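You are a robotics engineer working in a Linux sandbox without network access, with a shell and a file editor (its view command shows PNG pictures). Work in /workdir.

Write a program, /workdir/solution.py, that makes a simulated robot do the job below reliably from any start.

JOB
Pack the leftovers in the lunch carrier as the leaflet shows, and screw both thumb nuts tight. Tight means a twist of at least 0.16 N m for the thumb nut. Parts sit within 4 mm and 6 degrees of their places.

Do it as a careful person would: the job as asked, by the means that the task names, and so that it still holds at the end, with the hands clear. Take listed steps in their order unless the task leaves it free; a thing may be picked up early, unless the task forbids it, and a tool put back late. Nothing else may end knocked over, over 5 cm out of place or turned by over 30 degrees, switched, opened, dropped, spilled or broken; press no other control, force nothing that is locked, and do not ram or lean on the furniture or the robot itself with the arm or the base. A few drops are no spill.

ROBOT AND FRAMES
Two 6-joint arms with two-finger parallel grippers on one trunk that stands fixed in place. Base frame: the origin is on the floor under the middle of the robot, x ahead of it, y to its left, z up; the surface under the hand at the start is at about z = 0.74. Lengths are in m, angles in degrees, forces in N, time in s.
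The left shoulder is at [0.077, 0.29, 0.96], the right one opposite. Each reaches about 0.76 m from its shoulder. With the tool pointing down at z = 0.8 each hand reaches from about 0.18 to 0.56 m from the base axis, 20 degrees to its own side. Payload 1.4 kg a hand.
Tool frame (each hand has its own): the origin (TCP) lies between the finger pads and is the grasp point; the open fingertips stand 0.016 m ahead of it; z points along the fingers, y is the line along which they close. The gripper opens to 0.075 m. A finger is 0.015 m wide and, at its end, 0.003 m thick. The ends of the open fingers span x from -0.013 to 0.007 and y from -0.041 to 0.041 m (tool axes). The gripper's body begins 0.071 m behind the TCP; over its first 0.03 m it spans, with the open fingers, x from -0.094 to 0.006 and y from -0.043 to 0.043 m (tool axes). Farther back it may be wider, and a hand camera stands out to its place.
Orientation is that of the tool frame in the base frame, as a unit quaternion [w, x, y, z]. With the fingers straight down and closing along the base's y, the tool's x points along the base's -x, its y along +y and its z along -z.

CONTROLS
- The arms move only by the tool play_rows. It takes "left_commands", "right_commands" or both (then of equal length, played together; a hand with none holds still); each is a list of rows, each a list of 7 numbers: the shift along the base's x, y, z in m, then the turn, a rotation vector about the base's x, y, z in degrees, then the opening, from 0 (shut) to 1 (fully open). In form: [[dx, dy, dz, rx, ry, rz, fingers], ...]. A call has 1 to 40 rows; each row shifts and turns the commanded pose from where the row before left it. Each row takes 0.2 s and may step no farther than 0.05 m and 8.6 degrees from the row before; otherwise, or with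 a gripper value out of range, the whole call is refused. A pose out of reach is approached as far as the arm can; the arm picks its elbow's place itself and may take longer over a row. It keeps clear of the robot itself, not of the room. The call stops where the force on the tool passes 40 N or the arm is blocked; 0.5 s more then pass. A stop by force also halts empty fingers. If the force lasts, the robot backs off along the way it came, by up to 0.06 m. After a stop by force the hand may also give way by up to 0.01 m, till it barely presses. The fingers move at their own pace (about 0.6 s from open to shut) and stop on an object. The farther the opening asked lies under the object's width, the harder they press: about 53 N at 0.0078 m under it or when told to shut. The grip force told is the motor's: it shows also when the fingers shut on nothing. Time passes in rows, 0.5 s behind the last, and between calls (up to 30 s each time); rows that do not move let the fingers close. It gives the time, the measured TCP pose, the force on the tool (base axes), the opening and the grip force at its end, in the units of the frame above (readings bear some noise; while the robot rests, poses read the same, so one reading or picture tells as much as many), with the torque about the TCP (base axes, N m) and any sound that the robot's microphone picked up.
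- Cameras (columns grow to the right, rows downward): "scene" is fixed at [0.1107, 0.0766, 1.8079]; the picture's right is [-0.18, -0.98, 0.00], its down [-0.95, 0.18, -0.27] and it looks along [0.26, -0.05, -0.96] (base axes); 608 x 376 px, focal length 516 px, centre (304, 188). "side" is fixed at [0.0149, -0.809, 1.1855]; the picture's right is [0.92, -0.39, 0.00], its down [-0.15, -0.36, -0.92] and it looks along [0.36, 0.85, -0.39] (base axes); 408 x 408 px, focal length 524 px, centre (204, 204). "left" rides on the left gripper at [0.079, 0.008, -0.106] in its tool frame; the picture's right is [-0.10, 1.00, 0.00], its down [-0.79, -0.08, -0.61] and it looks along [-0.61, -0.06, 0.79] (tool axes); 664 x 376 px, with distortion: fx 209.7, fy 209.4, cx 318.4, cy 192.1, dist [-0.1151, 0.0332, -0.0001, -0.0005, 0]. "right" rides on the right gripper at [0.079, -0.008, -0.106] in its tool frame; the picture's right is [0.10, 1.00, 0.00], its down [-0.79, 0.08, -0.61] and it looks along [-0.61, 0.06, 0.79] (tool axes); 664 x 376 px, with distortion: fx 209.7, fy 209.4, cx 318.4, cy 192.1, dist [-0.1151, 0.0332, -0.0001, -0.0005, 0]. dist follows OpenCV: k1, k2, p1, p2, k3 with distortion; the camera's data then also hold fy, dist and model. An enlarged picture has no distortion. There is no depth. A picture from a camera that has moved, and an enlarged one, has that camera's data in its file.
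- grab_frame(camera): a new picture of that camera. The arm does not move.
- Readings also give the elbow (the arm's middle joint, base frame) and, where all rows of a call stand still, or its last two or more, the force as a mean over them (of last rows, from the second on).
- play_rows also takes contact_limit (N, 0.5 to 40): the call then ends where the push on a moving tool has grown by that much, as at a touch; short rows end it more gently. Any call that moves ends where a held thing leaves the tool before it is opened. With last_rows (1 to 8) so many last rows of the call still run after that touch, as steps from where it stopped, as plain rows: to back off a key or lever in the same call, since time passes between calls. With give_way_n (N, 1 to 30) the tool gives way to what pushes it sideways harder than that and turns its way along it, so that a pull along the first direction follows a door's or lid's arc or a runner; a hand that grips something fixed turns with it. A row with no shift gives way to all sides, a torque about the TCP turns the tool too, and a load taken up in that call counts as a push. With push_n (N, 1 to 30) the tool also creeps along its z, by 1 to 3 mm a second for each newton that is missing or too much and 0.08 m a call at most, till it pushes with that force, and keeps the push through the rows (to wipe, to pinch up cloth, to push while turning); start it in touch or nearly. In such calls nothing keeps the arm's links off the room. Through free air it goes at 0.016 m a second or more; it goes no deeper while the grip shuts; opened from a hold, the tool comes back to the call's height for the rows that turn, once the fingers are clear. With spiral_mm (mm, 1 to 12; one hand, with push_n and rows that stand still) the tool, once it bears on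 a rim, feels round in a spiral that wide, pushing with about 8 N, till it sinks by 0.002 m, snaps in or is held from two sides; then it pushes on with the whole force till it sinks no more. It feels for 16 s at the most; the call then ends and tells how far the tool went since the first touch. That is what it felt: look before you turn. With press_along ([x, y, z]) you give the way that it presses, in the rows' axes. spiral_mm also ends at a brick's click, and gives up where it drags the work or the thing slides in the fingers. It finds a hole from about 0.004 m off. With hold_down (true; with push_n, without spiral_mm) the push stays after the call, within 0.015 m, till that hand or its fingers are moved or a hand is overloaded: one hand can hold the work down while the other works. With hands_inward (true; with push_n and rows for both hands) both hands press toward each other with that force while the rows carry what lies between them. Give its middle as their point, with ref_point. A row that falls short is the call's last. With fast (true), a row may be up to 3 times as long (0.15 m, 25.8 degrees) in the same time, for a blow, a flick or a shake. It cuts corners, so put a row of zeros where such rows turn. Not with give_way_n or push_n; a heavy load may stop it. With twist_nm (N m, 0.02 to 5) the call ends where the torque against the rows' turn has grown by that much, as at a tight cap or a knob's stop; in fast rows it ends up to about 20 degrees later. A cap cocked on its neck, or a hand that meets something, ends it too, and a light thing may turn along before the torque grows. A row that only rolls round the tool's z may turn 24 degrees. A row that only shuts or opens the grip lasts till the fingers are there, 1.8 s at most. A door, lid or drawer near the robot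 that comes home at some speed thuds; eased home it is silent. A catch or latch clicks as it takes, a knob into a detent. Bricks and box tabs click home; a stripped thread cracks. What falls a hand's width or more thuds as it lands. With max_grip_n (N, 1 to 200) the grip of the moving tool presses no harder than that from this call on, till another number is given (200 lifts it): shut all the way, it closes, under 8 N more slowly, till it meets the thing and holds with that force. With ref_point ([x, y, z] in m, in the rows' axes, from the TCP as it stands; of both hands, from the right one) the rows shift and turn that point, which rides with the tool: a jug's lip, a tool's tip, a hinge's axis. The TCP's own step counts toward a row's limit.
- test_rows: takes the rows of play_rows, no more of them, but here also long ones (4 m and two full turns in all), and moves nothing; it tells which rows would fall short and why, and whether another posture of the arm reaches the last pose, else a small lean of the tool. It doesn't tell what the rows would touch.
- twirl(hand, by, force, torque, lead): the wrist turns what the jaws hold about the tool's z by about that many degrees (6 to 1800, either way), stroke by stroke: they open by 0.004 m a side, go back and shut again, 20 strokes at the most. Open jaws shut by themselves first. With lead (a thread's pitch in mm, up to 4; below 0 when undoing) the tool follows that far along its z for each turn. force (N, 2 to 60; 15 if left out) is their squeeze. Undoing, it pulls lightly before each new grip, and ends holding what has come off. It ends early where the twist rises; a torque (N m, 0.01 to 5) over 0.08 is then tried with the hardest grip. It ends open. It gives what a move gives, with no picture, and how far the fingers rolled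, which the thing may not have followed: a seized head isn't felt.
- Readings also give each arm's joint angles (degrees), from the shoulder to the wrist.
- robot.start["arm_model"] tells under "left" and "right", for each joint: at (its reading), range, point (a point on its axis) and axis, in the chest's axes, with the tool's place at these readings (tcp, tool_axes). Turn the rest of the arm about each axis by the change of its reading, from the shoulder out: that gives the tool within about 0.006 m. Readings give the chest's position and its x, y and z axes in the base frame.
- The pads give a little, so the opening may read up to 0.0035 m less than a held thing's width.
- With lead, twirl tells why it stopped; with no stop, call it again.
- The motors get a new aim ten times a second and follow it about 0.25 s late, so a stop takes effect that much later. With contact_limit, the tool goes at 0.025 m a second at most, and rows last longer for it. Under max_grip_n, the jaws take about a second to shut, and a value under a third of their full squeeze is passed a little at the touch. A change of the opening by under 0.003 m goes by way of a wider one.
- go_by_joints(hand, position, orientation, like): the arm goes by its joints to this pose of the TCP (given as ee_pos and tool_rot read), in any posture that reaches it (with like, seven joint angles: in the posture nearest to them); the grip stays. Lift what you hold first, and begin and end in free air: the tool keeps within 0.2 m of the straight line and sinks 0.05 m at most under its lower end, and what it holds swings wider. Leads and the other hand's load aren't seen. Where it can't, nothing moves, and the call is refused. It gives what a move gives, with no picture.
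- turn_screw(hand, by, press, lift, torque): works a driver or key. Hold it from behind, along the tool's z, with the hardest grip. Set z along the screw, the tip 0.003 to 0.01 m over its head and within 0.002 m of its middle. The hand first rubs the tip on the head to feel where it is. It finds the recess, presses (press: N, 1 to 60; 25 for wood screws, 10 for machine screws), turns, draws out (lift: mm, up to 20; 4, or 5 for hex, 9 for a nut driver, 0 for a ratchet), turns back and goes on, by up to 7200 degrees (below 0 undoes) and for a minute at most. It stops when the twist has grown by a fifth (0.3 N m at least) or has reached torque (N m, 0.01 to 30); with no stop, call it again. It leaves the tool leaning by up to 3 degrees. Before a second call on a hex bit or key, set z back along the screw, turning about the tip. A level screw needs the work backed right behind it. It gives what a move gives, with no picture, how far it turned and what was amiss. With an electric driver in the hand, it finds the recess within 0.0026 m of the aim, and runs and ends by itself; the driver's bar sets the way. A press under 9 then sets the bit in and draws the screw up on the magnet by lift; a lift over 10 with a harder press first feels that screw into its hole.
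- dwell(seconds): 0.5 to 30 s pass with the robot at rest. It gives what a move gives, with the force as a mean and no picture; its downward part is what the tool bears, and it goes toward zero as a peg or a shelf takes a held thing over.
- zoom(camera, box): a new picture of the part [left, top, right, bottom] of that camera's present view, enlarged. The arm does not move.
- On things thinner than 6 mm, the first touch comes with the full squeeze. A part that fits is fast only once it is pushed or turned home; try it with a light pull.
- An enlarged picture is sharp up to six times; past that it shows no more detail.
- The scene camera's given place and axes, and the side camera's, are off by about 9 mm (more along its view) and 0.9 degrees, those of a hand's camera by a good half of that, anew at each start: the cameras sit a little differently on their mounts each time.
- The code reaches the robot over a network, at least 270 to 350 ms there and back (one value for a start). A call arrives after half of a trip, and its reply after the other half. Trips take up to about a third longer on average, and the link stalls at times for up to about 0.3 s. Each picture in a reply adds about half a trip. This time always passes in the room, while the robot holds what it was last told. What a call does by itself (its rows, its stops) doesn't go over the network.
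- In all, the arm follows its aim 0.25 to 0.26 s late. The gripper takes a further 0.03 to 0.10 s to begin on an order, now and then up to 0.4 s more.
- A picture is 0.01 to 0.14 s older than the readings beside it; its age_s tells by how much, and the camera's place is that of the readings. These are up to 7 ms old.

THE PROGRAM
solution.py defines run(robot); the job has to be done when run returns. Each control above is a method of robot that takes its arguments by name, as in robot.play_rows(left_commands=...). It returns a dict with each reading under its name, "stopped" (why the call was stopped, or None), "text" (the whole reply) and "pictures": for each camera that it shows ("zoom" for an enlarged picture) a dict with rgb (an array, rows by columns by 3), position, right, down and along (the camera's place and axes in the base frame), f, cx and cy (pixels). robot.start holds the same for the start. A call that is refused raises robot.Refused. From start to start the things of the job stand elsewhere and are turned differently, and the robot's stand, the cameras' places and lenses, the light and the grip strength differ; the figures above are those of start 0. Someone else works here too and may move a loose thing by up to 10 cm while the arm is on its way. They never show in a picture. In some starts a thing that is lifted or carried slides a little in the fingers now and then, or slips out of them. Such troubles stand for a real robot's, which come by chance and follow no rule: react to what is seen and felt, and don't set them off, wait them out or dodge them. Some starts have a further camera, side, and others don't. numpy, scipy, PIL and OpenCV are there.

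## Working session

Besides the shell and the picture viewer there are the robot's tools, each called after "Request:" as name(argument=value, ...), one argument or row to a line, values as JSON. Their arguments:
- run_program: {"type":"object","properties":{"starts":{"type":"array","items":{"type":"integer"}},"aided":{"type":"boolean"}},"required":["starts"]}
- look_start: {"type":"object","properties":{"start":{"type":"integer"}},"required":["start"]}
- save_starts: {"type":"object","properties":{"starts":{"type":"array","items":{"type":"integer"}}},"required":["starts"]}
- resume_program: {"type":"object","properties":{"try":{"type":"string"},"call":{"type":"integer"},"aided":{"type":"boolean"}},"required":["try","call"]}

Start 0 reads:
time_s: 0.0
left_ee_pos: [0.3114, 0.1178, 0.9605]
left_tool_rot: [0.002, 0.002, 1.0, -0.009]
left_wrist_force: [-0.7, 0.1, 0.0]
left_ft_torque: [-0.01, -0.02, 0.01]
left_width: 0.0749
left_gripper_force: 0.0
left_joint angles: [31.4, 15.9, 0.0, 90.7, 72.7, 89.3, 31.1]
left_elbow: [0.1399, 0.2529, 1.2141]
right_ee_pos: [0.3403, -0.2027, 0.9842]
right_tool_rot: [0.008, -0.001, 1.0, 0.008]
right_wrist_force: [0.3, 0.4, -0.4]
right_ft_torque: [0.01, -0.03, 0.0]
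right_width: 0.075
right_gripper_force: 0.0
right_joint angles: [16.4, 13.6, 0.0, 88.2, 77.1, 89.4, 16.3]
right_elbow: [0.1377, -0.2766, 1.2175]
chest position: [-0.0001, 0.0001, 0.9602]
chest axes: [[1.0, -0.0004, 0.0], [0.0004, 1.0, 0.0], [0.0, 0.0, 1.0]]
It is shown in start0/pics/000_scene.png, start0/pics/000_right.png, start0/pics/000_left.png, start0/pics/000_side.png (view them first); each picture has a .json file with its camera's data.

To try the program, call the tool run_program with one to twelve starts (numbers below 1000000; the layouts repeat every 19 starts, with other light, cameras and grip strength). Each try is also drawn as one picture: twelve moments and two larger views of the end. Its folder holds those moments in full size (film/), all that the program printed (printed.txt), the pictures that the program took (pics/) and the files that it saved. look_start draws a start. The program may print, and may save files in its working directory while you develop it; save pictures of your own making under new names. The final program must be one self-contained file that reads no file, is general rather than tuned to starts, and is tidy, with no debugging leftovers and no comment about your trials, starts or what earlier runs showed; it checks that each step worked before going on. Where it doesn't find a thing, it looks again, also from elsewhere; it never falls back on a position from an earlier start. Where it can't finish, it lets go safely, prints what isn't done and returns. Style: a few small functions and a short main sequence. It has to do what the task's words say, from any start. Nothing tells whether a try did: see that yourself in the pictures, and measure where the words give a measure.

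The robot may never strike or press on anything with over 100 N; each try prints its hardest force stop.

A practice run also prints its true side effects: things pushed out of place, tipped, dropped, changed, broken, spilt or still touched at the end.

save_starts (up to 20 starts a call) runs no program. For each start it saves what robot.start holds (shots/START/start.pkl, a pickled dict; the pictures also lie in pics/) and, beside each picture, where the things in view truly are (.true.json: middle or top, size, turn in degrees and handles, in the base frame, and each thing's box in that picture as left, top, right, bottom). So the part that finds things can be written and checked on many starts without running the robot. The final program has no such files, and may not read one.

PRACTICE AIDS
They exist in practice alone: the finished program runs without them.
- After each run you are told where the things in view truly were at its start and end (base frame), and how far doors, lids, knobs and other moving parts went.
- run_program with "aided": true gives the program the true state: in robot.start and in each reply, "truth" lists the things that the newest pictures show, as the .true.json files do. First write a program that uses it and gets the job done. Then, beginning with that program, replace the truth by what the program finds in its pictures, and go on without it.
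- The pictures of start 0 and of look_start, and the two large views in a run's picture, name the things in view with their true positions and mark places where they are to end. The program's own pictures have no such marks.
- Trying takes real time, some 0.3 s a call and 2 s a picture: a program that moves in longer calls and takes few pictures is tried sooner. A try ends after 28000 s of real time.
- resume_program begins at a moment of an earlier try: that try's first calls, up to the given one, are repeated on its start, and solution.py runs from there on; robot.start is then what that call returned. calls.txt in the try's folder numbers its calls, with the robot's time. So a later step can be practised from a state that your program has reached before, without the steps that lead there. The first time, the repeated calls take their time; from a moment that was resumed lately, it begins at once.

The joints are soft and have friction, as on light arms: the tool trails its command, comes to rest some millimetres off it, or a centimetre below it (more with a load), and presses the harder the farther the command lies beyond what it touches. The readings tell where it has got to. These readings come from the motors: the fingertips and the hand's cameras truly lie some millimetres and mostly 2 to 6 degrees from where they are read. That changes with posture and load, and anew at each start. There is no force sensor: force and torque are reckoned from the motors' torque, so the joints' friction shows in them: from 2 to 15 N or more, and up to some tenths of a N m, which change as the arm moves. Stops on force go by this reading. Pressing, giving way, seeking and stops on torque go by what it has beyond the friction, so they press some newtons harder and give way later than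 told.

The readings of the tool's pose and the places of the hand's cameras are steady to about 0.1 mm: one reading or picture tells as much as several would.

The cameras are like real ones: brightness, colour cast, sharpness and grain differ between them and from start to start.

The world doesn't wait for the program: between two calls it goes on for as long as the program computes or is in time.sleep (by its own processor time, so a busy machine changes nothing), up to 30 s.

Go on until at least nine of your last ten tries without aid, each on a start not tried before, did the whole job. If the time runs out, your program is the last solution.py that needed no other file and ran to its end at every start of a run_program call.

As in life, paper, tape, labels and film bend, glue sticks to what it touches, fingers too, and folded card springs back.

```bash
cd /workdir; ls -laR . | head -60; cat start0/pics/*.json; nproc; free -g; python3 -c "import cv2, scipy, numpy, sys; print(cv2.__version__, scipy.__version__, numpy.__version__, sys.version)"
```

```text
.:
total 16
drwxr-xr-x  4 agent agent 4096 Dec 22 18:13 .
drwxr-xr-x 22 root  root  4096 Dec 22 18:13 ..
drwxr-xr-x  2 agent agent 4096 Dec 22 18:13 pics
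drwxr-xr-x  3 agent agent 4096 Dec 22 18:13 start0

./pics:
total 8
drwxr-xr-x 2 agent agent 4096 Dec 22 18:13 .
drwxr-xr-x 4 agent agent 4096 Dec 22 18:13 ..

./start0:
total 12
drwxr-xr-x 3 agent agent 4096 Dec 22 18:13 .
drwxr-xr-x 4 agent agent 4096 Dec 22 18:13 ..
drwxr-xr-x 2 agent agent 4096 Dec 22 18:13 pics

./start0/pics:
total 1236
drwxr-xr-x 2 agent agent   4096 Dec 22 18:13 .
drwxr-xr-x 3 agent agent   4096 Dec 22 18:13 ..
-rw-r--r-- 1 agent agent    279 Jan  1  1970 000_left.json
-rw-r--r-- 1 agent agent 326244 Jan  1  1970 000_left.png
-rw-r--r-- 1 agent agent    279 Jan  1  1970 000_right.json
-rw-r--r-- 1 agent agent 328900 Jan  1  1970 000_right.png
-rw-r--r-- 1 agent agent    198 Jan  1  1970 000_scene.json
-rw-r--r-- 1 agent agent 315913 Jan  1  1970 000_scene.png
-rw-r--r-- 1 agent agent    198 Jan  1  1970 000_side.json
-rw-r--r-- 1 agent agent 260131 Jan  1  1970 000_side.png
{"position": [0.2315, 0.1276, 1.0661], "right": [0.1013, 0.9947, -0.0178], "down": [0.7842, -0.0689, 0.6167], "along": [0.6122, -0.0764, -0.787], "f": 209.7, "cx": 318.4, "cy": 192.1, "fy": 209.4, "dist": [-0.1151, 0.0332, -0.0001, -0.0005, 0], "model": "radial", "age_s": 0.111}{"position": [0.2603, -0.2129, 1.0895], "right": [-0.1004, 0.9949, 0.0127], "down": [0.7767, 0.0704, 0.6259], "along": [0.6218, 0.0727, -0.7798], "f": 209.7, "cx": 318.4, "cy": 192.1, "fy": 209.4, "dist": [-0.1151, 0.0332, -0.0001, -0.0005, 0], "model": "radial", "age_s": 0.136}{"position": [0.1107, 0.0766, 1.8079], "right": [-0.1847, -0.9828, 0.0], "down": [-0.9464, 0.1779, -0.2694], "along": [0.2648, -0.0498, -0.963], "f": 516.5, "cx": 304.0, "cy": 188.0, "age_s": 0.117}{"position": [0.0149, -0.809, 1.1855], "right": [0.9212, -0.3891, 0.0], "down": [-0.1514, -0.3584, -0.9212], "along": [0.3584, 0.8486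, -0.3891], "f": 524.2, "cx": 204.0, "cy": 204.0, "age_s": 0.129}2
               total        used        free      shared  buff/cache   available
Mem:               3           0           3           0           0           3
Swap:              0           0           0
4.12.0 1.16.1 2.3.5 3.13.15 (main, Aug  5 2026, 12:25:43) [GCC 15.3.0]
```

View /workdir/start0/pics/000_scene.png

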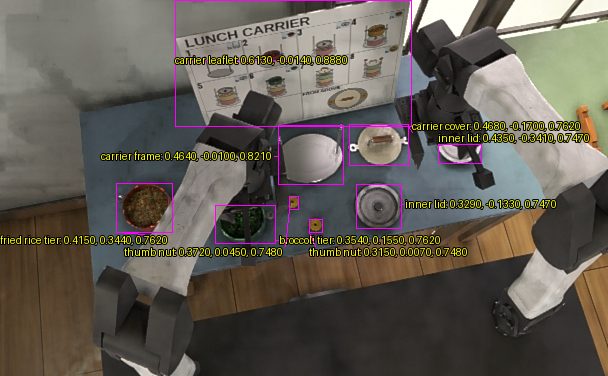

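View /workdir/start0/pics/000_right.png

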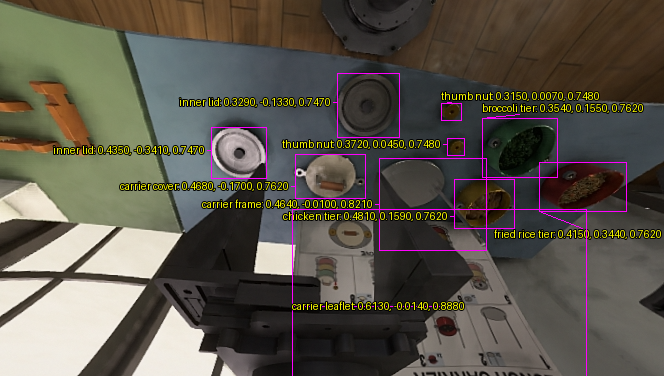

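View /workdir/start0/pics/000_left.png

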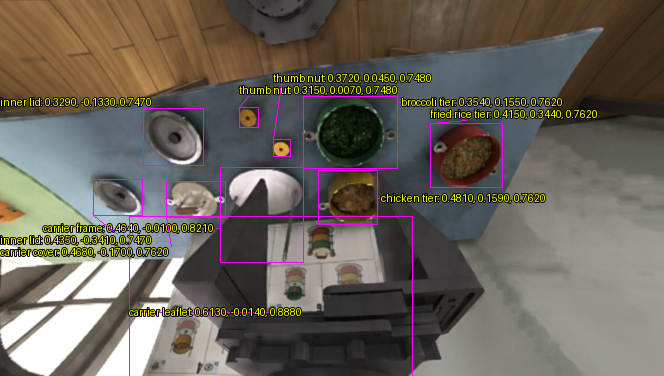

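View /workdir/start0/pics/000_side.png

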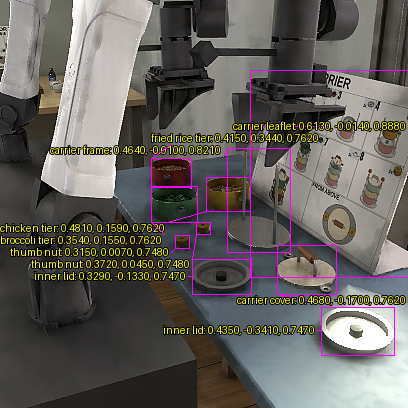

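Request:
save_starts(
  starts=[0,1,2,3,4,5,6,7,8,9,10,11,12,13,14,15,16,17,18],
)

```text
shots/0: start.pkl, pics/000_scene.true.json, pics/000_right.true.json, pics/000_left.true.json, pics/000_side.true.json
shots/1: start.pkl, pics/000_scene.true.json, pics/000_right.true.json, pics/000_left.true.json, pics/000_side.true.json
shots/2: start.pkl, pics/000_scene.true.json, pics/000_right.true.json, pics/000_left.true.json, pics/000_side.true.json
shots/3: start.pkl, pics/000_scene.true.json, pics/000_right.true.json, pics/000_left.true.json, pics/000_side.true.json
shots/4: start.pkl, pics/000_scene.true.json, pics/000_right.true.json, pics/000_left.true.json, pics/000_side.true.json
shots/5: start.pkl, pics/000_scene.true.json, pics/000_right.true.json, pics/000_left.true.json, pics/000_side.true.json
shots/6: start.pkl, pics/000_scene.true.json, pics/000_right.true.json, pics/000_left.true.json, pics/000_side.true.json
shots/7: start.pkl, pics/000_scene.true.json, pics/000_right.true.json, pics/000_left.true.json, pics/000_side.true.json
shots/8: start.pkl, pics/000_scene.true.json, pics/000_right.true.json, pics/000_left.true.json, pics/000_side.true.json
shots/9: start.pkl, pics/000_scene.true.json, pics/000_right.true.json, pics/000_left.true.json, pics/000_side.true.json
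shots/10: start.pkl, pics/000_scene.true.json, pics/000_right.true.json, pics/000_left.true.json, pics/000_side.true.json
shots/11: start.pkl, pics/000_scene.true.json, pics/000_right.true.json, pics/000_left.true.json, pics/000_side.true.json
shots/12: start.pkl, pics/000_scene.true.json, pics/000_right.true.json, pics/000_left.true.json, pics/000_side.true.json
shots/13: start.pkl, pics/000_scene.true.json, pics/000_right.true.json, pics/000_left.true.json, pics/000_side.true.json
shots/14: start.pkl, pics/000_scene.true.json, pics/000_right.true.json, pics/000_left.true.json, pics/000_side.true.json
shots/15: start.pkl, pics/000_scene.true.json, pics/000_right.true.json, pics/000_left.true.json, pics/000_side.true.json
shots/16: start.pkl, pics/000_scene.true.json, pics/000_right.true.json, pics/000_left.true.json, pics/000_side.true.json
shots/17: start.pkl, pics/000_scene.true.json, pics/000_right.true.json, pics/000_left.true.json, pics/000_side.true.json
shots/18: start.pkl, pics/000_scene.true.json, pics/000_right.true.json, pics/000_left.true.json, pics/000_side.true.json
```

```bash
cd /workdir; ls shots/0 shots/0/pics; cat shots/0/pics/000_scene.true.json; echo; python3 -c "
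import pickle
s=pickle.load(open('shots/0/start.pkl','rb'))
for k,v in s.items():
    if k=='pictures':
        for c,p in v.items():
            print(c,{kk:(vv if kk!='rgb' else vv.shape) for kk,vv in p.items()})
    else: print(k,':',v)
"
```

```text
shots/0:
pics
start.pkl

shots/0/pics:
000_left.json
000_left.png
000_left.true.json
000_right.json
000_right.png
000_right.true.json
000_scene.json
000_scene.png
000_scene.true.json
000_side.json
000_side.png
000_side.true.json
{"time_s": 0.0, "things": [{"name": "carrier frame", "centre": [0.464, -0.01, 0.821], "size": [0.146, 0.112, 0.163], "yaw": -90.0, "tilt": 0, "foot_top_z": [0.74, 0.903], "box": [278, 125, 343, 184]}, {"name": "fried rice tier", "centre": [0.415, 0.344, 0.762], "size": [0.137, 0.096, 0.044], "yaw": -118.0, "tilt": 0, "foot_top_z": [0.74, 0.784], "box": [116, 183, 172, 232]}, {"name": "chicken tier", "centre": [0.481, 0.159, 0.762], "size": [0.137, 0.096, 0.044], "yaw": -85.0, "tilt": 0, "foot_top_z": [0.74, 0.784]}, {"name": "broccoli tier", "centre": [0.354, 0.155, 0.762], "size": [0.137, 0.096, 0.044], "yaw": -96.0, "tilt": 0, "foot_top_z": [0.74, 0.784], "box": [215, 205, 275, 243]}, {"name": "inner lid", "centre": [0.329, -0.133, 0.747], "size": [0.096, 0.096, 0.014], "yaw": -153.0, "tilt": 0, "foot_top_z": [0.74, 0.754], "box": [356, 184, 401, 228]}, {"name": "inner lid", "centre": [0.435, -0.341, 0.747], "size": [0.096, 0.096, 0.014], "yaw": -47.0, "tilt": 0, "foot_top_z": [0.74, 0.754], "box": [438, 144, 481, 163]}, {"name": "carrier cover", "centre": [0.468, -0.17, 0.762], "size": [0.137, 0.096, 0.044], "yaw": -93.0, "tilt": 0, "foot_top_z": [0.74, 0.784], "box": [349, 124, 408, 165]}, {"name": "thumb nut", "centre": [0.315, 0.007, 0.748], "size": [0.026, 0.026, 0.016], "yaw": -41.0, "tilt":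 0, "foot_top_z": [0.74, 0.756], "box": [309, 219, 322, 232]}, {"name": "thumb nut", "centre": [0.372, 0.045, 0.748], "size": [0.026, 0.026, 0.016], "yaw": -174.0, "tilt": 0, "foot_top_z": [0.74, 0.756], "box": [289, 196, 298, 209]}, {"name": "carrier leaflet", "centre": [0.613, -0.014, 0.888], "size": [0.42, 0.115, 0.296], "yaw": -89.0, "tilt": 0, "foot_top_z": [0.74, 1.036], "box": [175, 0, 411, 126]}]}
stopped : None
text : time_s: 0.0
left_ee_pos: [0.3114, 0.1178, 0.9605]
left_tool_rot: [0.002, 0.002, 1.0, -0.009]
left_wrist_force: [-0.7, 0.1, 0.0]
left_ft_torque: [-0.01, -0.02, 0.01]
left_width: 0.0749
left_gripper_force: 0.0
left_joint angles: [31.4, 15.9, 0.0, 90.7, 72.7, 89.3, 31.1]
left_elbow: [0.1399, 0.2529, 1.2141]
right_ee_pos: [0.3403, -0.2027, 0.9842]
right_tool_rot: [0.008, -0.001, 1.0, 0.008]
right_wrist_force: [0.3, 0.4, -0.4]
right_ft_torque: [0.01, -0.03, 0.0]
right_width: 0.075
right_gripper_force: 0.0
right_joint angles: [16.4, 13.6, 0.0, 88.2, 77.1, 89.4, 16.3]
right_elbow: [0.1377, -0.2766, 1.2175]
chest position: [-0.0001, 0.0001, 0.9602]
chest axes: [[1.0, -0.0004, 0.0], [0.0004, 1.0, 0.0], [0.0, 0.0, 1.0]]
time_s : 0.0
left_ee_pos : [0.3114, 0.1178, 0.9605]
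left_tool_rot : [0.002, 0.002, 1.0, -0.009]
left_wrist_force : [-0.7, 0.1, 0.0]
left_ft_torque : [-0.01, -0.02, 0.01]
left_width : 0.0749
left_gripper_force : 0.0
left_joint angles : [31.4, 15.9, 0.0, 90.7, 72.7, 89.3, 31.1]
left_elbow : [0.1399, 0.2529, 1.2141]
right_ee_pos : [0.3403, -0.2027, 0.9842]
right_tool_rot : [0.008, -0.001, 1.0, 0.008]
right_wrist_force : [0.3, 0.4, -0.4]
right_ft_torque : [0.01, -0.03, 0.0]
right_width : 0.075
right_gripper_force : 0.0
right_joint angles : [16.4, 13.6, 0.0, 88.2, 77.1, 89.4, 16.3]
right_elbow : [0.1377, -0.2766, 1.2175]
chest position : [-0.0001, 0.0001, 0.9602]
chest axes : [[1.0, -0.0004, 0.0], [0.0004, 1.0, 0.0], [0.0, 0.0, 1.0]]
scene {'position': array([0.1107, 0.0766, 1.8079]), 'right': array([-0.1847, -0.9828,  0.    ]), 'down': array([-0.9464,  0.1779, -0.2694]), 'along': array([ 0.2648, -0.0498, -0.963 ]), 'f': 516.5, 'cx': 304.0, 'cy': 188.0, 'age_s': 0.117, 'rgb': (376, 608, 3)}
right {'position': array([ 0.2603, -0.2129,  1.0895]), 'right': array([-0.1004,  0.9949,  0.0127]), 'down': array([0.7767, 0.0704, 0.6259]), 'along': array([ 0.6218,  0.0727, -0.7798]), 'f': 209.7, 'cx': 318.4, 'cy': 192.1, 'fy': 209.4, 'dist': array([-1.151e-01,  3.320e-02, -1.000e-04, -5.000e-04,  0.000e+00]), 'model': 'radial', 'age_s': 0.136, 'rgb': (376, 664, 3)}
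left {'position': array([0.2315, 0.1276, 1.0661]), 'right': array([ 0.1013,  0.9947, -0.0178]), 'down': array([ 0.7842, -0.0689,  0.6167]), 'along': array([ 0.6122, -0.0764, -0.787 ]), 'f': 209.7, 'cx': 318.4, 'cy': 192.1, 'fy': 209.4, 'dist': array([-1.151e-01,  3.320e-02, -1.000e-04, -5.000e-04,  0.000e+00]), 'model': 'radial', 'age_s': 0.111, 'rgb': (376, 664, 3)}
side {'position': array([ 0.0149, -0.809 ,  1.1855]), 'right': array([ 0.9212, -0.3891,  0.    ]), 'down': array([-0.1514, -0.3584, -0.9212]), 'along': array([ 0.3584,  0.8486, -0.3891]), 'f': 524.2, 'cx': 204.0, 'cy': 204.0, 'age_s': 0.129, 'rgb': (408, 408, 3)}
arm_model : {'left': {'at': [31.36, 15.93, 0.0, 90.72, 72.67, 89.28, 31.15], 'range': [[-148.0, 173.0], [-88.0, 118.0], [0.0, 0.0], [2.0, 175.0], [-88.0, 88.0], [2.0, 178.0], [-118.0, 118.0]], 'point': [[0.06, 0.3, -0.0409], [0.0771, 0.2896, 0.0], [0.0771, 0.2896, 0.0], [0.1389, 0.2518, 0.2539], [0.3541, 0.1207, 0.2411], [0.3885, 0.0997, 0.1676], [0.3549, 0.1197, 0.1318]], 'axis': [[0.0, 0.0, -1.0], [0.5205, 0.8539, 0.0], [0.0, 0.0, 0.0], [0.5205, 0.8539, 0.0], [0.5205, 0.8539, 0.0], [0.8538, -0.5204, 0.0117], [-0.0035, 0.0168, 0.9999]], 'slides': [False, False, False, False, False, False, False], 'tcp': [0.3114, 0.1177, 0.0007], 'tool_axes': [[-1.0, 0.0039, -0.0036], [0.0039, 0.9999, -0.0168], [0.0035, -0.0168, -0.9999]]}, 'right': {'at': [16.43, 13.59, 0.0, 88.25, 77.06, 89.38, 16.26], 'range': [[-148.0, 173.0], [-88.0, 118.0], [0.0, 0.0], [2.0, 175.0], [-88.0, 88.0], [2.0, 178.0], [-118.0, 118.0]], 'point': [[0.06, -0.3, -0.0409], [0.0792, -0.2943, 0.0], [0.0792, -0.2943, 0.0], [0.1387, -0.2768, 0.2566], [0.3805, -0.2055, 0.2651], [0.4197, -0.1939, 0.1919], [0.3824, -0.2045, 0.1558]], 'axis': [[0.0, 0.0, 1.0], [-0.2828, 0.9592, 0.0], [0.0, 0.0, 0.0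], [-0.2828, 0.9592, 0.0], [-0.2828, 0.9592, 0.0], [-0.959, -0.2828, -0.0193], [0.0155, 0.0159, -0.9998]], 'slides': [False, False, False, False, False, False, False], 'tcp': [0.3404, -0.2026, 0.0242], 'tool_axes': [[-0.9999, -0.0029, -0.0155], [-0.0032, 0.9999, 0.0158], [0.0155, 0.0159, -0.9998]]}}
```

```bash
cd /workdir; mkdir -p tmp; cat > tmp/mont.py <<'E'
import pickle, numpy as np, cv2, json
ims=[]
for i in range(19):
    s=pickle.load(open(f'shots/{i}/start.pkl','rb'))
    im=s['pictures']['scene']['rgb'].copy()
    cv2.putText(im,str(i),(5,25),0,0.9,(255,255,0),2)
    ims.append(im)
    print(i, im.shape, list(s['pictures']), np.round(s['pictures']['scene']['position'],2), s['pictures']['scene']['f'], s['chest position'], s['left_ee_pos'], s['right_ee_pos'], s['pictures']['left']['f'], s['pictures']['left']['dist'])
ims.append(np.zeros_like(ims[0]))
for k in range(0,20,9):
    sub=ims[k:k+9]
    while len(sub)<9: sub.append(np.zeros_like(ims[0]))
    m=np.vstack([np.hstack(sub[r*3:r*3+3]) for r in range(3)])
    cv2.imwrite(f'tmp/m{k//9}.png',m[:,:,::-1])
for i in range(19):
    t=json.load(open(f'shots/{i}/pics/000_scene.true.json'))['things']
    print(i,' | '.join(f"{x['name'].replace('carrier ','')[:7]} {x['centre'][0]:.2f},{x['centre'][1]:.2f},{x['yaw']:.0f}" for x in t), t[0]['foot_top_z'], t[0]['size'], t[1]['size'])
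E
python3 tmp/mont.py
```

```text
0 (376, 608, 3) ['scene', 'right', 'left', 'side'] [0.11 0.08 1.81] 516.5 [-0.0001, 0.0001, 0.9602] [0.3114, 0.1178, 0.9605] [0.3403, -0.2027, 0.9842] 209.7 [-1.151e-01  3.320e-02 -1.000e-04 -5.000e-04  0.000e+00]
1 (376, 608, 3) ['scene', 'right', 'left', 'side'] [ 0.64 -0.3   2.06] 516.5 [0.0, 0.0, 0.9601] [0.3177, 0.1099, 0.9609] [0.2883, -0.1691, 0.9919] 209.7 [-1.151e-01  3.320e-02 -1.000e-04 -5.000e-04  0.000e+00]
2 (376, 608, 3) ['scene', 'right', 'left', 'side'] [ 0.59 -0.2   1.8 ] 515.5 [0.0002, 0.0, 0.96] [0.3372, 0.2538, 1.0231] [0.3222, -0.0924, 0.961] 209.7 [-1.151e-01  3.320e-02 -1.000e-04 -5.000e-04  0.000e+00]
3 (376, 608, 3) ['scene', 'right', 'left', 'side'] [0.6  0.44 2.14] 516.5 [0.0001, -0.0001, 0.96] [0.3482, 0.187, 0.9606] [0.3089, -0.1262, 0.961] 209.7 [-1.151e-01  3.320e-02 -1.000e-04 -5.000e-04  0.000e+00]
4 (376, 608, 3) ['scene', 'right', 'left', 'side'] [0.49 0.1  1.81] 405.1 [0.0, 0.0001, 0.96] [0.3108, 0.1216, 0.961] [0.3054, -0.1355, 0.9608] 209.7 [-1.151e-01  3.320e-02 -1.000e-04 -5.000e-04  0.000e+00]
5 (376, 608, 3) ['scene', 'right', 'left', 'side'] [0.44 0.13 1.88] 380.5 [-0.0, -0.0002, 0.96] [0.3058, 0.139, 0.9602] [0.3047, -0.1394, 0.9607] 209.7 [-1.151e-01  3.320e-02 -1.000e-04 -5.000e-04  0.000e+00]
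6 (376, 608, 3) ['scene', 'right', 'left', 'side'] [0.14 0.25 1.78] 516.5 [0.0001, -0.0001, 0.9599] [0.2733, 0.4449, 1.0051] [0.3502, -0.1829, 0.9608] 209.7 [-1.151e-01  3.320e-02 -1.000e-04 -5.000e-04  0.000e+00]
7 (376, 608, 3) ['scene', 'right', 'left', 'side'] [0.55 0.08 2.19] 516.5 [-0.0, 0.0, 0.96] [0.3096, 0.134, 1.0136] [0.3124, -0.1129, 0.9605] 209.7 [-1.151e-01  3.320e-02 -1.000e-04 -5.000e-04  0.000e+00]
8 (376, 608, 3) ['scene', 'right', 'left', 'side'] [0.5  0.29 1.82] 364.9 [-0.0001, -0.0002, 0.9598] [0.2674, 0.0544, 0.9612] [0.3066, -0.1315, 0.9608] 209.7 [-1.151e-01  3.320e-02 -1.000e-04 -5.000e-04  0.000e+00]
9 (376, 608, 3) ['scene', 'right', 'left', 'side'] [0.06 0.16 1.79] 516.5 [0.0, -0.0001, 0.9599] [0.2725, 0.4466, 0.9883] [0.2961, -0.1531, 1.0026] 209.7 [-1.151e-01  3.320e-02 -1.000e-04 -5.000e-04  0.000e+00]
10 (376, 608, 3) ['scene', 'right', 'left', 'side'] [0.5  0.15 1.85] 367.5 [0.0, 0.0, 0.9598] [0.2545, 0.1023, 1.0166] [0.2897, -0.1655, 1.0241] 209.7 [-1.151e-01  3.320e-02 -1.000e-04 -5.000e-04  0.000e+00]
11 (376, 608, 3) ['scene', 'right', 'left', 'side'] [ 0.4  -0.23  1.73] 412.9 [-0.0001, -0.0, 0.9598] [0.2942, 0.1615, 1.0097] [0.2653, -0.0745, 0.9835] 209.7 [-1.151e-01  3.320e-02 -1.000e-04 -5.000e-04  0.000e+00]
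12 (376, 608, 3) ['scene', 'right', 'left', 'side'] [0.1  0.16 1.82] 516.5 [-0.0001, 0.0, 0.96] [0.2536, 0.4699, 0.9594] [0.301, -0.1349, 0.9619] 209.7 [-1.151e-01  3.320e-02 -1.000e-04 -5.000e-04  0.000e+00]
13 (376, 608, 3) ['scene', 'right', 'left', 'side'] [0.03 0.11 1.82] 516.5 [-0.0003, -0.0, 0.96] [0.3246, 0.0887, 0.9608] [0.2841, -0.178, 1.0274] 209.7 [-1.151e-01  3.320e-02 -1.000e-04 -5.000e-04  0.000e+00]
14 (376, 608, 3) ['scene', 'right', 'left', 'side'] [0.57 0.2  1.77] 373.1 [-0.0001, -0.0001, 0.96] [0.3494, 0.1892, 0.9604] [0.3186, -0.1015, 0.9611] 209.7 [-1.151e-01  3.320e-02 -1.000e-04 -5.000e-04  0.000e+00]
15 (376, 608, 3) ['scene', 'right', 'left', 'side'] [0.09 0.22 1.78] 516.5 [0.0002, -0.0, 0.9598] [0.2773, 0.4403, 0.9589] [0.3054, -0.1337, 1.0029] 209.7 [-1.151e-01  3.320e-02 -1.000e-04 -5.000e-04  0.000e+00]
16 (376, 608, 3) ['scene', 'right', 'left', 'side'] [0.13 0.15 1.79] 516.5 [0.0001, -0.0001, 0.9599] [0.317, 0.1011, 0.986] [0.3282, -0.2198, 0.9606] 209.7 [-1.151e-01  3.320e-02 -1.000e-04 -5.000e-04  0.000e+00]
17 (376, 608, 3) ['scene', 'right', 'left', 'side'] [0.23 0.07 1.81] 469.5 [-0.0, 0.0002, 0.9601] [0.2703, 0.4485, 1.0066] [0.3438, -0.1947, 0.9608] 209.7 [-1.151e-01  3.320e-02 -1.000e-04 -5.000e-04  0.000e+00]
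18 (376, 608, 3) ['scene', 'right', 'left', 'side'] [0.43 0.03 1.84] 501.5 [-0.0, -0.0001, 0.9601] [0.3115, 0.1323, 0.992] [0.2884, -0.1687, 1.0236] 209.7 [-1.151e-01  3.320e-02 -1.000e-04 -5.000e-04  0.000e+00]
0 frame 0.46,-0.01,-90 | fried r 0.41,0.34,-118 | chicken 0.48,0.16,-85 | broccol 0.35,0.15,-96 | inner l 0.33,-0.13,-153 | inner l 0.43,-0.34,-47 | cover 0.47,-0.17,-93 | thumb n 0.32,0.01,-41 | thumb n 0.37,0.04,-174 | leaflet 0.61,-0.01,-89 [0.74, 0.903] [0.146, 0.112, 0.163] [0.137, 0.096, 0.044]
1 frame 0.47,-0.01,-91 | fried r 0.40,0.36,178 | chicken 0.48,0.17,-88 | broccol 0.35,0.22,-80 | inner l 0.33,-0.16,-89 | inner l 0.45,-0.33,-178 | cover 0.48,-0.18,-86 | thumb n 0.38,0.07,74 | thumb n 0.35,0.00,-106 | leaflet 0.61,-0.02,-91 [0.74, 0.903] [0.146, 0.112, 0.163] [0.137, 0.096, 0.044]
2 frame 0.47,0.04,-89 | fried r 0.47,0.43,-82 | chicken 0.53,0.21,-88 | broccol 0.39,0.20,-95 | inner l 0.39,-0.12,82 | inner l 0.39,-0.33,-57 | cover 0.52,-0.13,-94 | thumb n 0.56,0.35,74 | thumb n 0.38,0.36,114 | leaflet 0.66,0.06,-89 [0.74, 0.903] [0.146, 0.112, 0.163] [0.137, 0.096, 0.044]
3 frame 0.51,0.09,-90 | fried r 0.52,0.45,-19 | chicken 0.53,0.29,-89 | broccol 0.40,0.25,-96 | inner l 0.39,-0.04,-93 | inner l 0.50,-0.27,105 | cover 0.53,-0.09,-86 | thumb n 0.39,0.41,-94 | thumb n 0.41,-0.16,-19 | leaflet 0.66,0.09,-90 [0.74, 0.903] [0.146, 0.112, 0.163] [0.137, 0.096, 0.044]
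4 frame 0.46,-0.01,-90 | fried r 0.41,0.35,163 | chicken 0.48,0.17,-86 | broccol 0.35,0.19,-98 | inner l 0.34,-0.15,-98 | inner l 0.41,-0.34,-76 | cover 0.47,-0.18,-86 | thumb n 0.38,-0.03,7 | thumb n 0.31,0.03,-45 | leaflet 0.62,-0.02,-90 [0.74, 0.903] [0.146, 0.112, 0.163] [0.137, 0.096, 0.044]
5 frame 0.46,-0.01,-90 | fried r 0.56,0.35,-44 | chicken 0.48,0.17,-88 | broccol 0.36,0.19,-83 | inner l 0.34,-0.14,-94 | inner l 0.41,-0.36,118 | cover 0.47,-0.21,-90 | thumb n 0.35,-0.04,107 | thumb n 0.30,0.02,169 | leaflet 0.61,-0.01,-90 [0.74, 0.903] [0.146, 0.112, 0.163] [0.137, 0.096, 0.044]
6 frame 0.51,-0.01,-90 | fried r 0.57,0.34,12 | chicken 0.53,0.18,-96 | broccol 0.40,0.16,-98 | inner l 0.39,-0.20,-103 | inner l 0.41,-0.38,88 | cover 0.53,-0.19,-86 | thumb n 0.36,0.02,-106 | thumb n 0.41,0.01,103 | leaflet 0.66,-0.01,-90 [0.74, 0.903] [0.146, 0.112, 0.163] [0.137, 0.096, 0.044]
7 frame 0.49,0.05,-90 | fried r 0.47,0.41,163 | chicken 0.53,0.24,-91 | broccol 0.38,0.23,-168 | inner l 0.38,-0.16,140 | inner l 0.40,-0.34,-128 | cover 0.52,-0.14,-85 | thumb n 0.36,0.05,-28 | thumb n 0.38,-0.03,34 | leaflet 0.66,0.04,-90 [0.74, 0.903] [0.146, 0.112, 0.163] [0.137, 0.096, 0.044]
8 frame 0.46,-0.01,-90 | fried r 0.49,0.37,-25 | chicken 0.48,0.16,-91 | broccol 0.35,0.17,-99 | inner l 0.34,-0.16,-80 | inner l 0.50,-0.38,76 | cover 0.47,-0.18,-90 | thumb n 0.32,0.05,-35 | thumb n 0.36,-0.04,-30 | leaflet 0.61,0.06,-90 [0.74, 0.903] [0.146, 0.112, 0.163] [0.137, 0.096, 0.044]
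9 frame 0.52,-0.01,-87 | fried r 0.50,0.37,180 | chicken 0.53,0.17,-85 | broccol 0.39,0.16,-99 | inner l 0.38,-0.14,92 | inner l 0.44,-0.40,-49 | cover 0.53,-0.22,-89 | thumb n 0.38,0.06,176 | thumb n 0.42,-0.02,60 | leaflet 0.66,-0.04,-89 [0.74, 0.903] [0.146, 0.112, 0.163] [0.137, 0.096, 0.044]
10 frame 0.46,0.00,-89 | fried r 0.52,0.38,32 | chicken 0.46,0.21,-87 | broccol 0.30,0.25,93 | inner l 0.36,-0.15,-93 | inner l 0.36,-0.35,2 | cover 0.48,-0.19,-86 | thumb n 0.37,0.40,49 | thumb n 0.30,-0.04,14 | leaflet 0.61,-0.01,-90 [0.74, 0.903] [0.146, 0.112, 0.163] [0.137, 0.096, 0.044]
11 frame 0.53,0.03,-89 | fried r 0.46,0.39,13 | chicken 0.53,0.21,-88 | broccol 0.41,0.23,-93 | inner l 0.39,-0.07,-82 | inner l 0.40,-0.24,-84 | cover 0.53,-0.17,96 | thumb n 0.43,0.04,62 | thumb n 0.41,0.11,5 | leaflet 0.66,0.04,-91 [0.74, 0.903] [0.146, 0.112, 0.163] [0.137, 0.096, 0.044]
12 frame 0.46,0.09,-90 | fried r 0.48,0.45,72 | chicken 0.48,0.27,-88 | broccol 0.35,0.28,-98 | inner l 0.34,-0.09,-88 | inner l 0.37,-0.28,105 | cover 0.47,-0.07,-90 | thumb n 0.30,0.17,-65 | thumb n 0.60,-0.18,156 | leaflet 0.61,0.09,-90 [0.74, 0.903] [0.146, 0.112, 0.163] [0.137, 0.096, 0.044]
13 frame 0.47,0.01,-94 | fried r 0.56,0.34,75 | chicken 0.49,0.17,90 | broccol 0.34,0.19,-105 | inner l 0.33,-0.21,107 | inner l 0.40,-0.35,-153 | cover 0.46,-0.18,-84 | thumb n 0.33,0.07,132 | thumb n 0.32,-0.01,101 | leaflet 0.61,-0.01,-90 [0.74, 0.903] [0.146, 0.112, 0.163] [0.137, 0.096, 0.044]
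14 frame 0.46,-0.01,-90 | fried r 0.41,0.40,-20 | chicken 0.48,0.17,-93 | broccol 0.34,0.16,-94 | inner l 0.34,-0.16,-89 | inner l 0.36,-0.28,-91 | cover 0.48,-0.19,-89 | thumb n 0.35,-0.01,38 | thumb n 0.43,0.28,5 | leaflet 0.61,-0.01,-90 [0.74, 0.903] [0.146, 0.112, 0.163] [0.137, 0.096, 0.044]
15 frame 0.46,-0.01,-90 | fried r 0.37,0.36,-59 | chicken 0.48,0.17,-88 | broccol 0.33,0.16,47 | inner l 0.33,-0.06,-158 | inner l 0.39,-0.36,-34 | cover 0.47,-0.19,-91 | thumb n 0.53,0.32,24 | thumb n 0.38,-0.19,-35 | leaflet 0.61,-0.01,-90 [0.74, 0.903] [0.146, 0.112, 0.163] [0.137, 0.096, 0.044]
16 frame 0.46,-0.02,-93 | fried r 0.33,0.36,152 | chicken 0.48,0.20,-92 | broccol 0.35,0.14,-90 | inner l 0.30,-0.13,53 | inner l 0.32,-0.34,35 | cover 0.47,-0.19,-90 | thumb n 0.31,-0.02,115 | thumb n 0.37,-0.23,-76 | leaflet 0.62,0.01,-90 [0.74, 0.903] [0.146, 0.112, 0.163] [0.137, 0.096, 0.044]
17 frame 0.51,0.04,-90 | fried r 0.51,0.39,-170 | chicken 0.53,0.23,-93 | broccol 0.39,0.20,-92 | inner l 0.40,-0.13,-15 | inner l 0.55,-0.28,-77 | cover 0.53,-0.14,-91 | thumb n 0.37,0.02,166 | thumb n 0.36,-0.23,-37 | leaflet 0.66,0.04,-90 | short l 0.45,-0.58,-3 [0.74, 0.903] [0.146, 0.112, 0.163] [0.137, 0.096, 0.044]
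18 frame 0.46,-0.01,-90 | fried r 0.49,0.34,-72 | chicken 0.48,0.16,-94 | broccol 0.34,0.18,-100 | inner l 0.34,-0.16,168 | inner l 0.38,-0.33,-158 | cover 0.47,-0.19,-89 | thumb n 0.34,0.36,157 | thumb n 0.33,0.03,1 | leaflet 0.61,-0.01,-90 [0.74, 0.903] [0.146, 0.112, 0.163] [0.137, 0.096, 0.044]
```

View /workdir/tmp/m0.png

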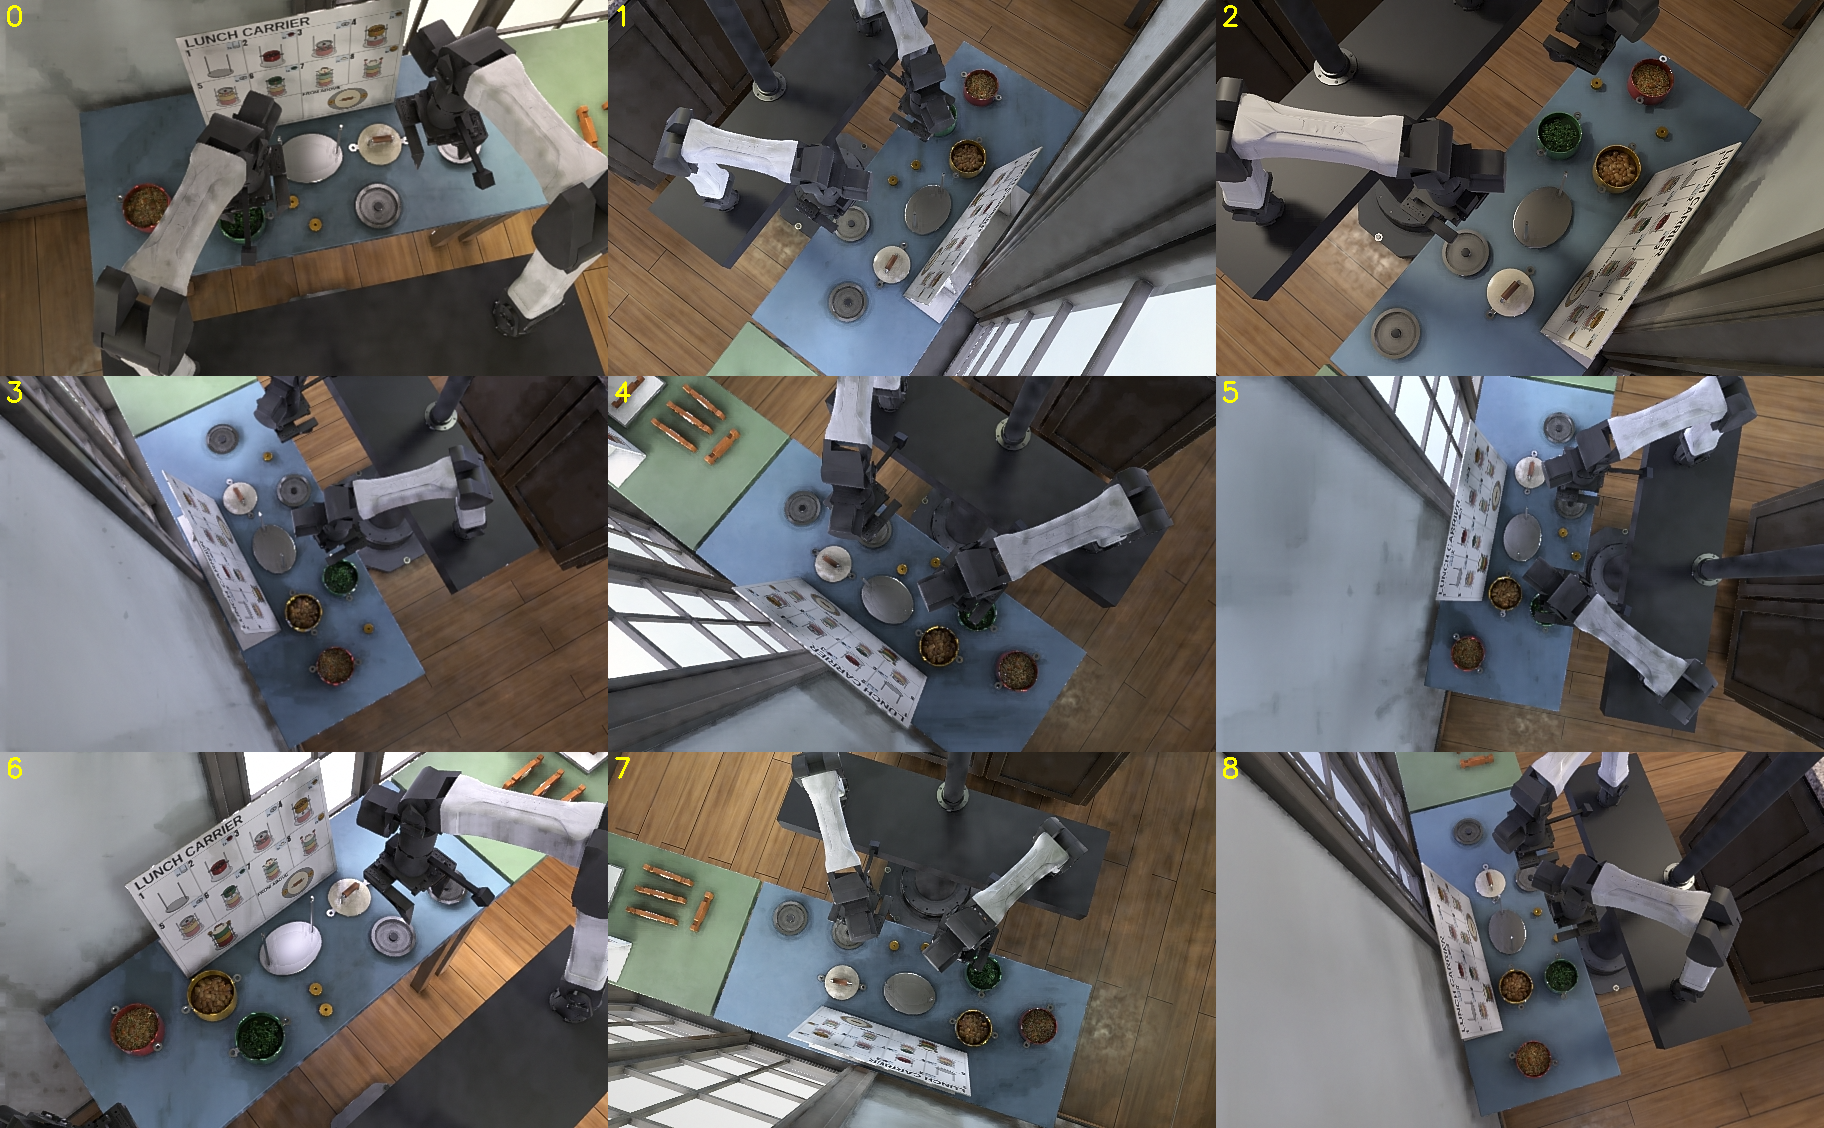

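```bash
cd /workdir; cat > solution.py <<'E'
import numpy as np, cv2, pickle
def sv(n,r):
    p=r['pictures']['zoom']
    print(n,{k:(v if k!='rgb' else v.shape) for k,v in p.items()})
    cv2.imwrite(n+'.png',p['rgb'][:,:,::-1])
def run(robot):
    r=robot.play_rows(left_commands=[[-0.004,0.03,0.004,0,0,0,1]]*12, right_commands=[[-0.004,-0.03,0.004,0,0,0,1]]*12)
    print(r['text']); print(r['pictures'].keys(), r.keys())
    sv('z_leaf',robot.zoom(camera='scene',box=[170,0,415,135]))
    sv('z_leaf1',robot.zoom(camera='scene',box=[180,30,300,115]))
    sv('z_leaf2',robot.zoom(camera='scene',box=[290,10,410,115]))
    sv('z_parts',robot.zoom(camera='scene',box=[200,115,420,245]))
    sv('z_side',robot.zoom(camera='side',box=[140,130,300,300]))
    sv('z_side2',robot.zoom(camera='side',box=[260,230,400,360]))
    sv('z_side3',robot.zoom(camera='side',box=[245,70,408,270]))
E
```

```text
(no output)
```

Request:
run_program(
  starts=[0],
  aided=true,
)

```text
start 0: the program ran to its end; ended at 7 s after 8 calls; force stops 0; side effects: none; picture: runs/002_start0/film.png
truly, at the start (base frame, m): carrier frame middle [0.464, -0.01, 0.821], turned -90.0 degrees; fried rice tier middle [0.415, 0.344, 0.762], turned -118.0 degrees; chicken tier middle [0.481, 0.159, 0.762], turned -85.0 degrees; broccoli tier middle [0.354, 0.155, 0.762], turned -96.0 degrees; inner lid middle [0.329, -0.133, 0.747], turned -153.0 degrees; inner lid middle [0.435, -0.341, 0.747], turned -47.0 degrees; carrier cover middle [0.468, -0.17, 0.762], turned -93.0 degrees; thumb nut middle [0.315, 0.007, 0.748], turned -41.0 degrees; thumb nut middle [0.372, 0.045, 0.748], turned -174.0 degrees; carrier leaflet middle [0.613, -0.014, 0.888], turned -89.0 degrees
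truly, at the end (base frame, m): carrier frame middle [0.464, -0.01, 0.821], turned -90.0 degrees; fried rice tier middle [0.415, 0.344, 0.762], turned -118.0 degrees; chicken tier middle [0.481, 0.159, 0.762], turned -85.0 degrees; broccoli tier middle [0.354, 0.155, 0.762], turned -96.0 degrees; inner lid middle [0.329, -0.133, 0.747], turned -153.0 degrees; inner lid middle [0.435, -0.341, 0.747], turned -47.0 degrees; carrier cover middle [0.468, -0.17, 0.762], turned -93.0 degrees; thumb nut middle [0.315, 0.007, 0.748], turned -41.0 degrees; thumb nut middle [0.372, 0.045, 0.748], turned -174.0 degrees; short log middle [0.404, -0.63, 0.754], turned -3.0 degrees; window log middle [0.334, -0.76, 0.754], turned -92.0 degrees; door log middle [0.394, -0.76, 0.754], turned -87.0 degrees; window log middle [0.459, -0.76, 0.754], turned -88.0 degrees
0001, 0.9602]
chest axes: [[1.0, 0.0, 0.0], [0.0, 1.0, 0.0], [0.0, 0.0, 1.0]]
dict_keys([]) dict_keys(['stopped', 'text', 'time_s', 'left_ee_pos', 'left_tool_rot', 'left_wrist_force', 'left_ft_torque', 'left_width', 'left_gripper_force', 'left_joint angles', 'left_elbow', 'right_ee_pos', 'right_tool_rot', 'right_wrist_force', 'right_ft_torque', 'right_width', 'right_gripper_force', 'right_joint angles', 'right_elbow', 'right hand out of reach, approached as far as the arm can', "left joints allow a turn about the tool's z of", "right joints allow a turn about the tool's z of", 'chest position', 'chest axes', 'truth', 'pictures'])
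z_leaf {'position': array([0.1107, 0.0766, 1.8079]), 'right': array([-0.1847, -0.9828,  0.    ]), 'down': array([-0.9464,  0.1779, -0.2694]), 'along': array([ 0.2648, -0.0498, -0.963 ]), 'f': 1281.8, 'cx': 332.5, 'cy': 466.5, 'age_s': 0.138, 'rgb': (376, 608, 3)}
z_leaf1 {'position': array([0.1107, 0.0766, 1.8079]), 'right': array([-0.1847, -0.9828,  0.    ]), 'down': array([-0.9464,  0.1779, -0.2694]), 'along': array([ 0.2648, -0.0498, -0.963 ]), 'f': 2284.9, 'cx': 587.1, 'cy': 698.9, 'age_s': 0.132, 'rgb': (376, 608, 3)}
z_leaf2 {'position': array([0.1107, 0.0766, 1.8079]), 'right': array([-0.1847, -0.9828,  0.    ]), 'down': array([-0.9464,  0.1779, -0.2694]), 'along': array([ 0.2648, -0.0498, -0.963 ]), 'f': 1849.7, 'cx': 139.3, 'cy': 637.4, 'age_s': 0.137, 'rgb': (376, 608, 3)}
z_parts {'position': array([0.1107, 0.0766, 1.8079]), 'right': array([-0.1847, -0.9828,  0.    ]), 'down': array([-0.9464,  0.1779, -0.2694]), 'along': array([ 0.2648, -0.0498, -0.963 ]), 'f': 1427.5, 'cx': 287.4, 'cy': 210.1, 'age_s': 0.128, 'rgb': (376, 608, 3)}
z_side {'position': array([ 0.0149, -0.809 ,  1.1855]), 'right': array([ 0.9212, -0.3891,  0.    ]), 'down': array([-0.1514, -0.3584, -0.9212]), 'along': array([ 0.3584,  0.8486, -0.3891]), 'f': 1258.0, 'cx': 165.6, 'cy': 177.6, 'age_s': 0.135, 'rgb': (408, 408, 3)}
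z_side2 {'position': array([ 0.0149, -0.809 ,  1.1855]), 'right': array([ 0.9212, -0.3891,  0.    ]), 'down': array([-0.1514, -0.3584, -0.9212]), 'along': array([ 0.3584,  0.8486, -0.3891]), 'f': 1527.6, 'cx': -163.2, 'cy': -61.2, 'age_s': 0.129, 'rgb': (408, 408, 3)}
z_side3 {'position': array([ 0.0149, -0.809 ,  1.1855]), 'right': array([ 0.9212, -0.3891,  0.    ]), 'down': array([-0.1514, -0.3584, -0.9212]), 'along': array([ 0.3584,  0.8486, -0.3891]), 'f': 1069.3, 'cx': -8.2, 'cy': 273.4, 'age_s': 0.114, 'rgb': (408, 408, 3)}
```

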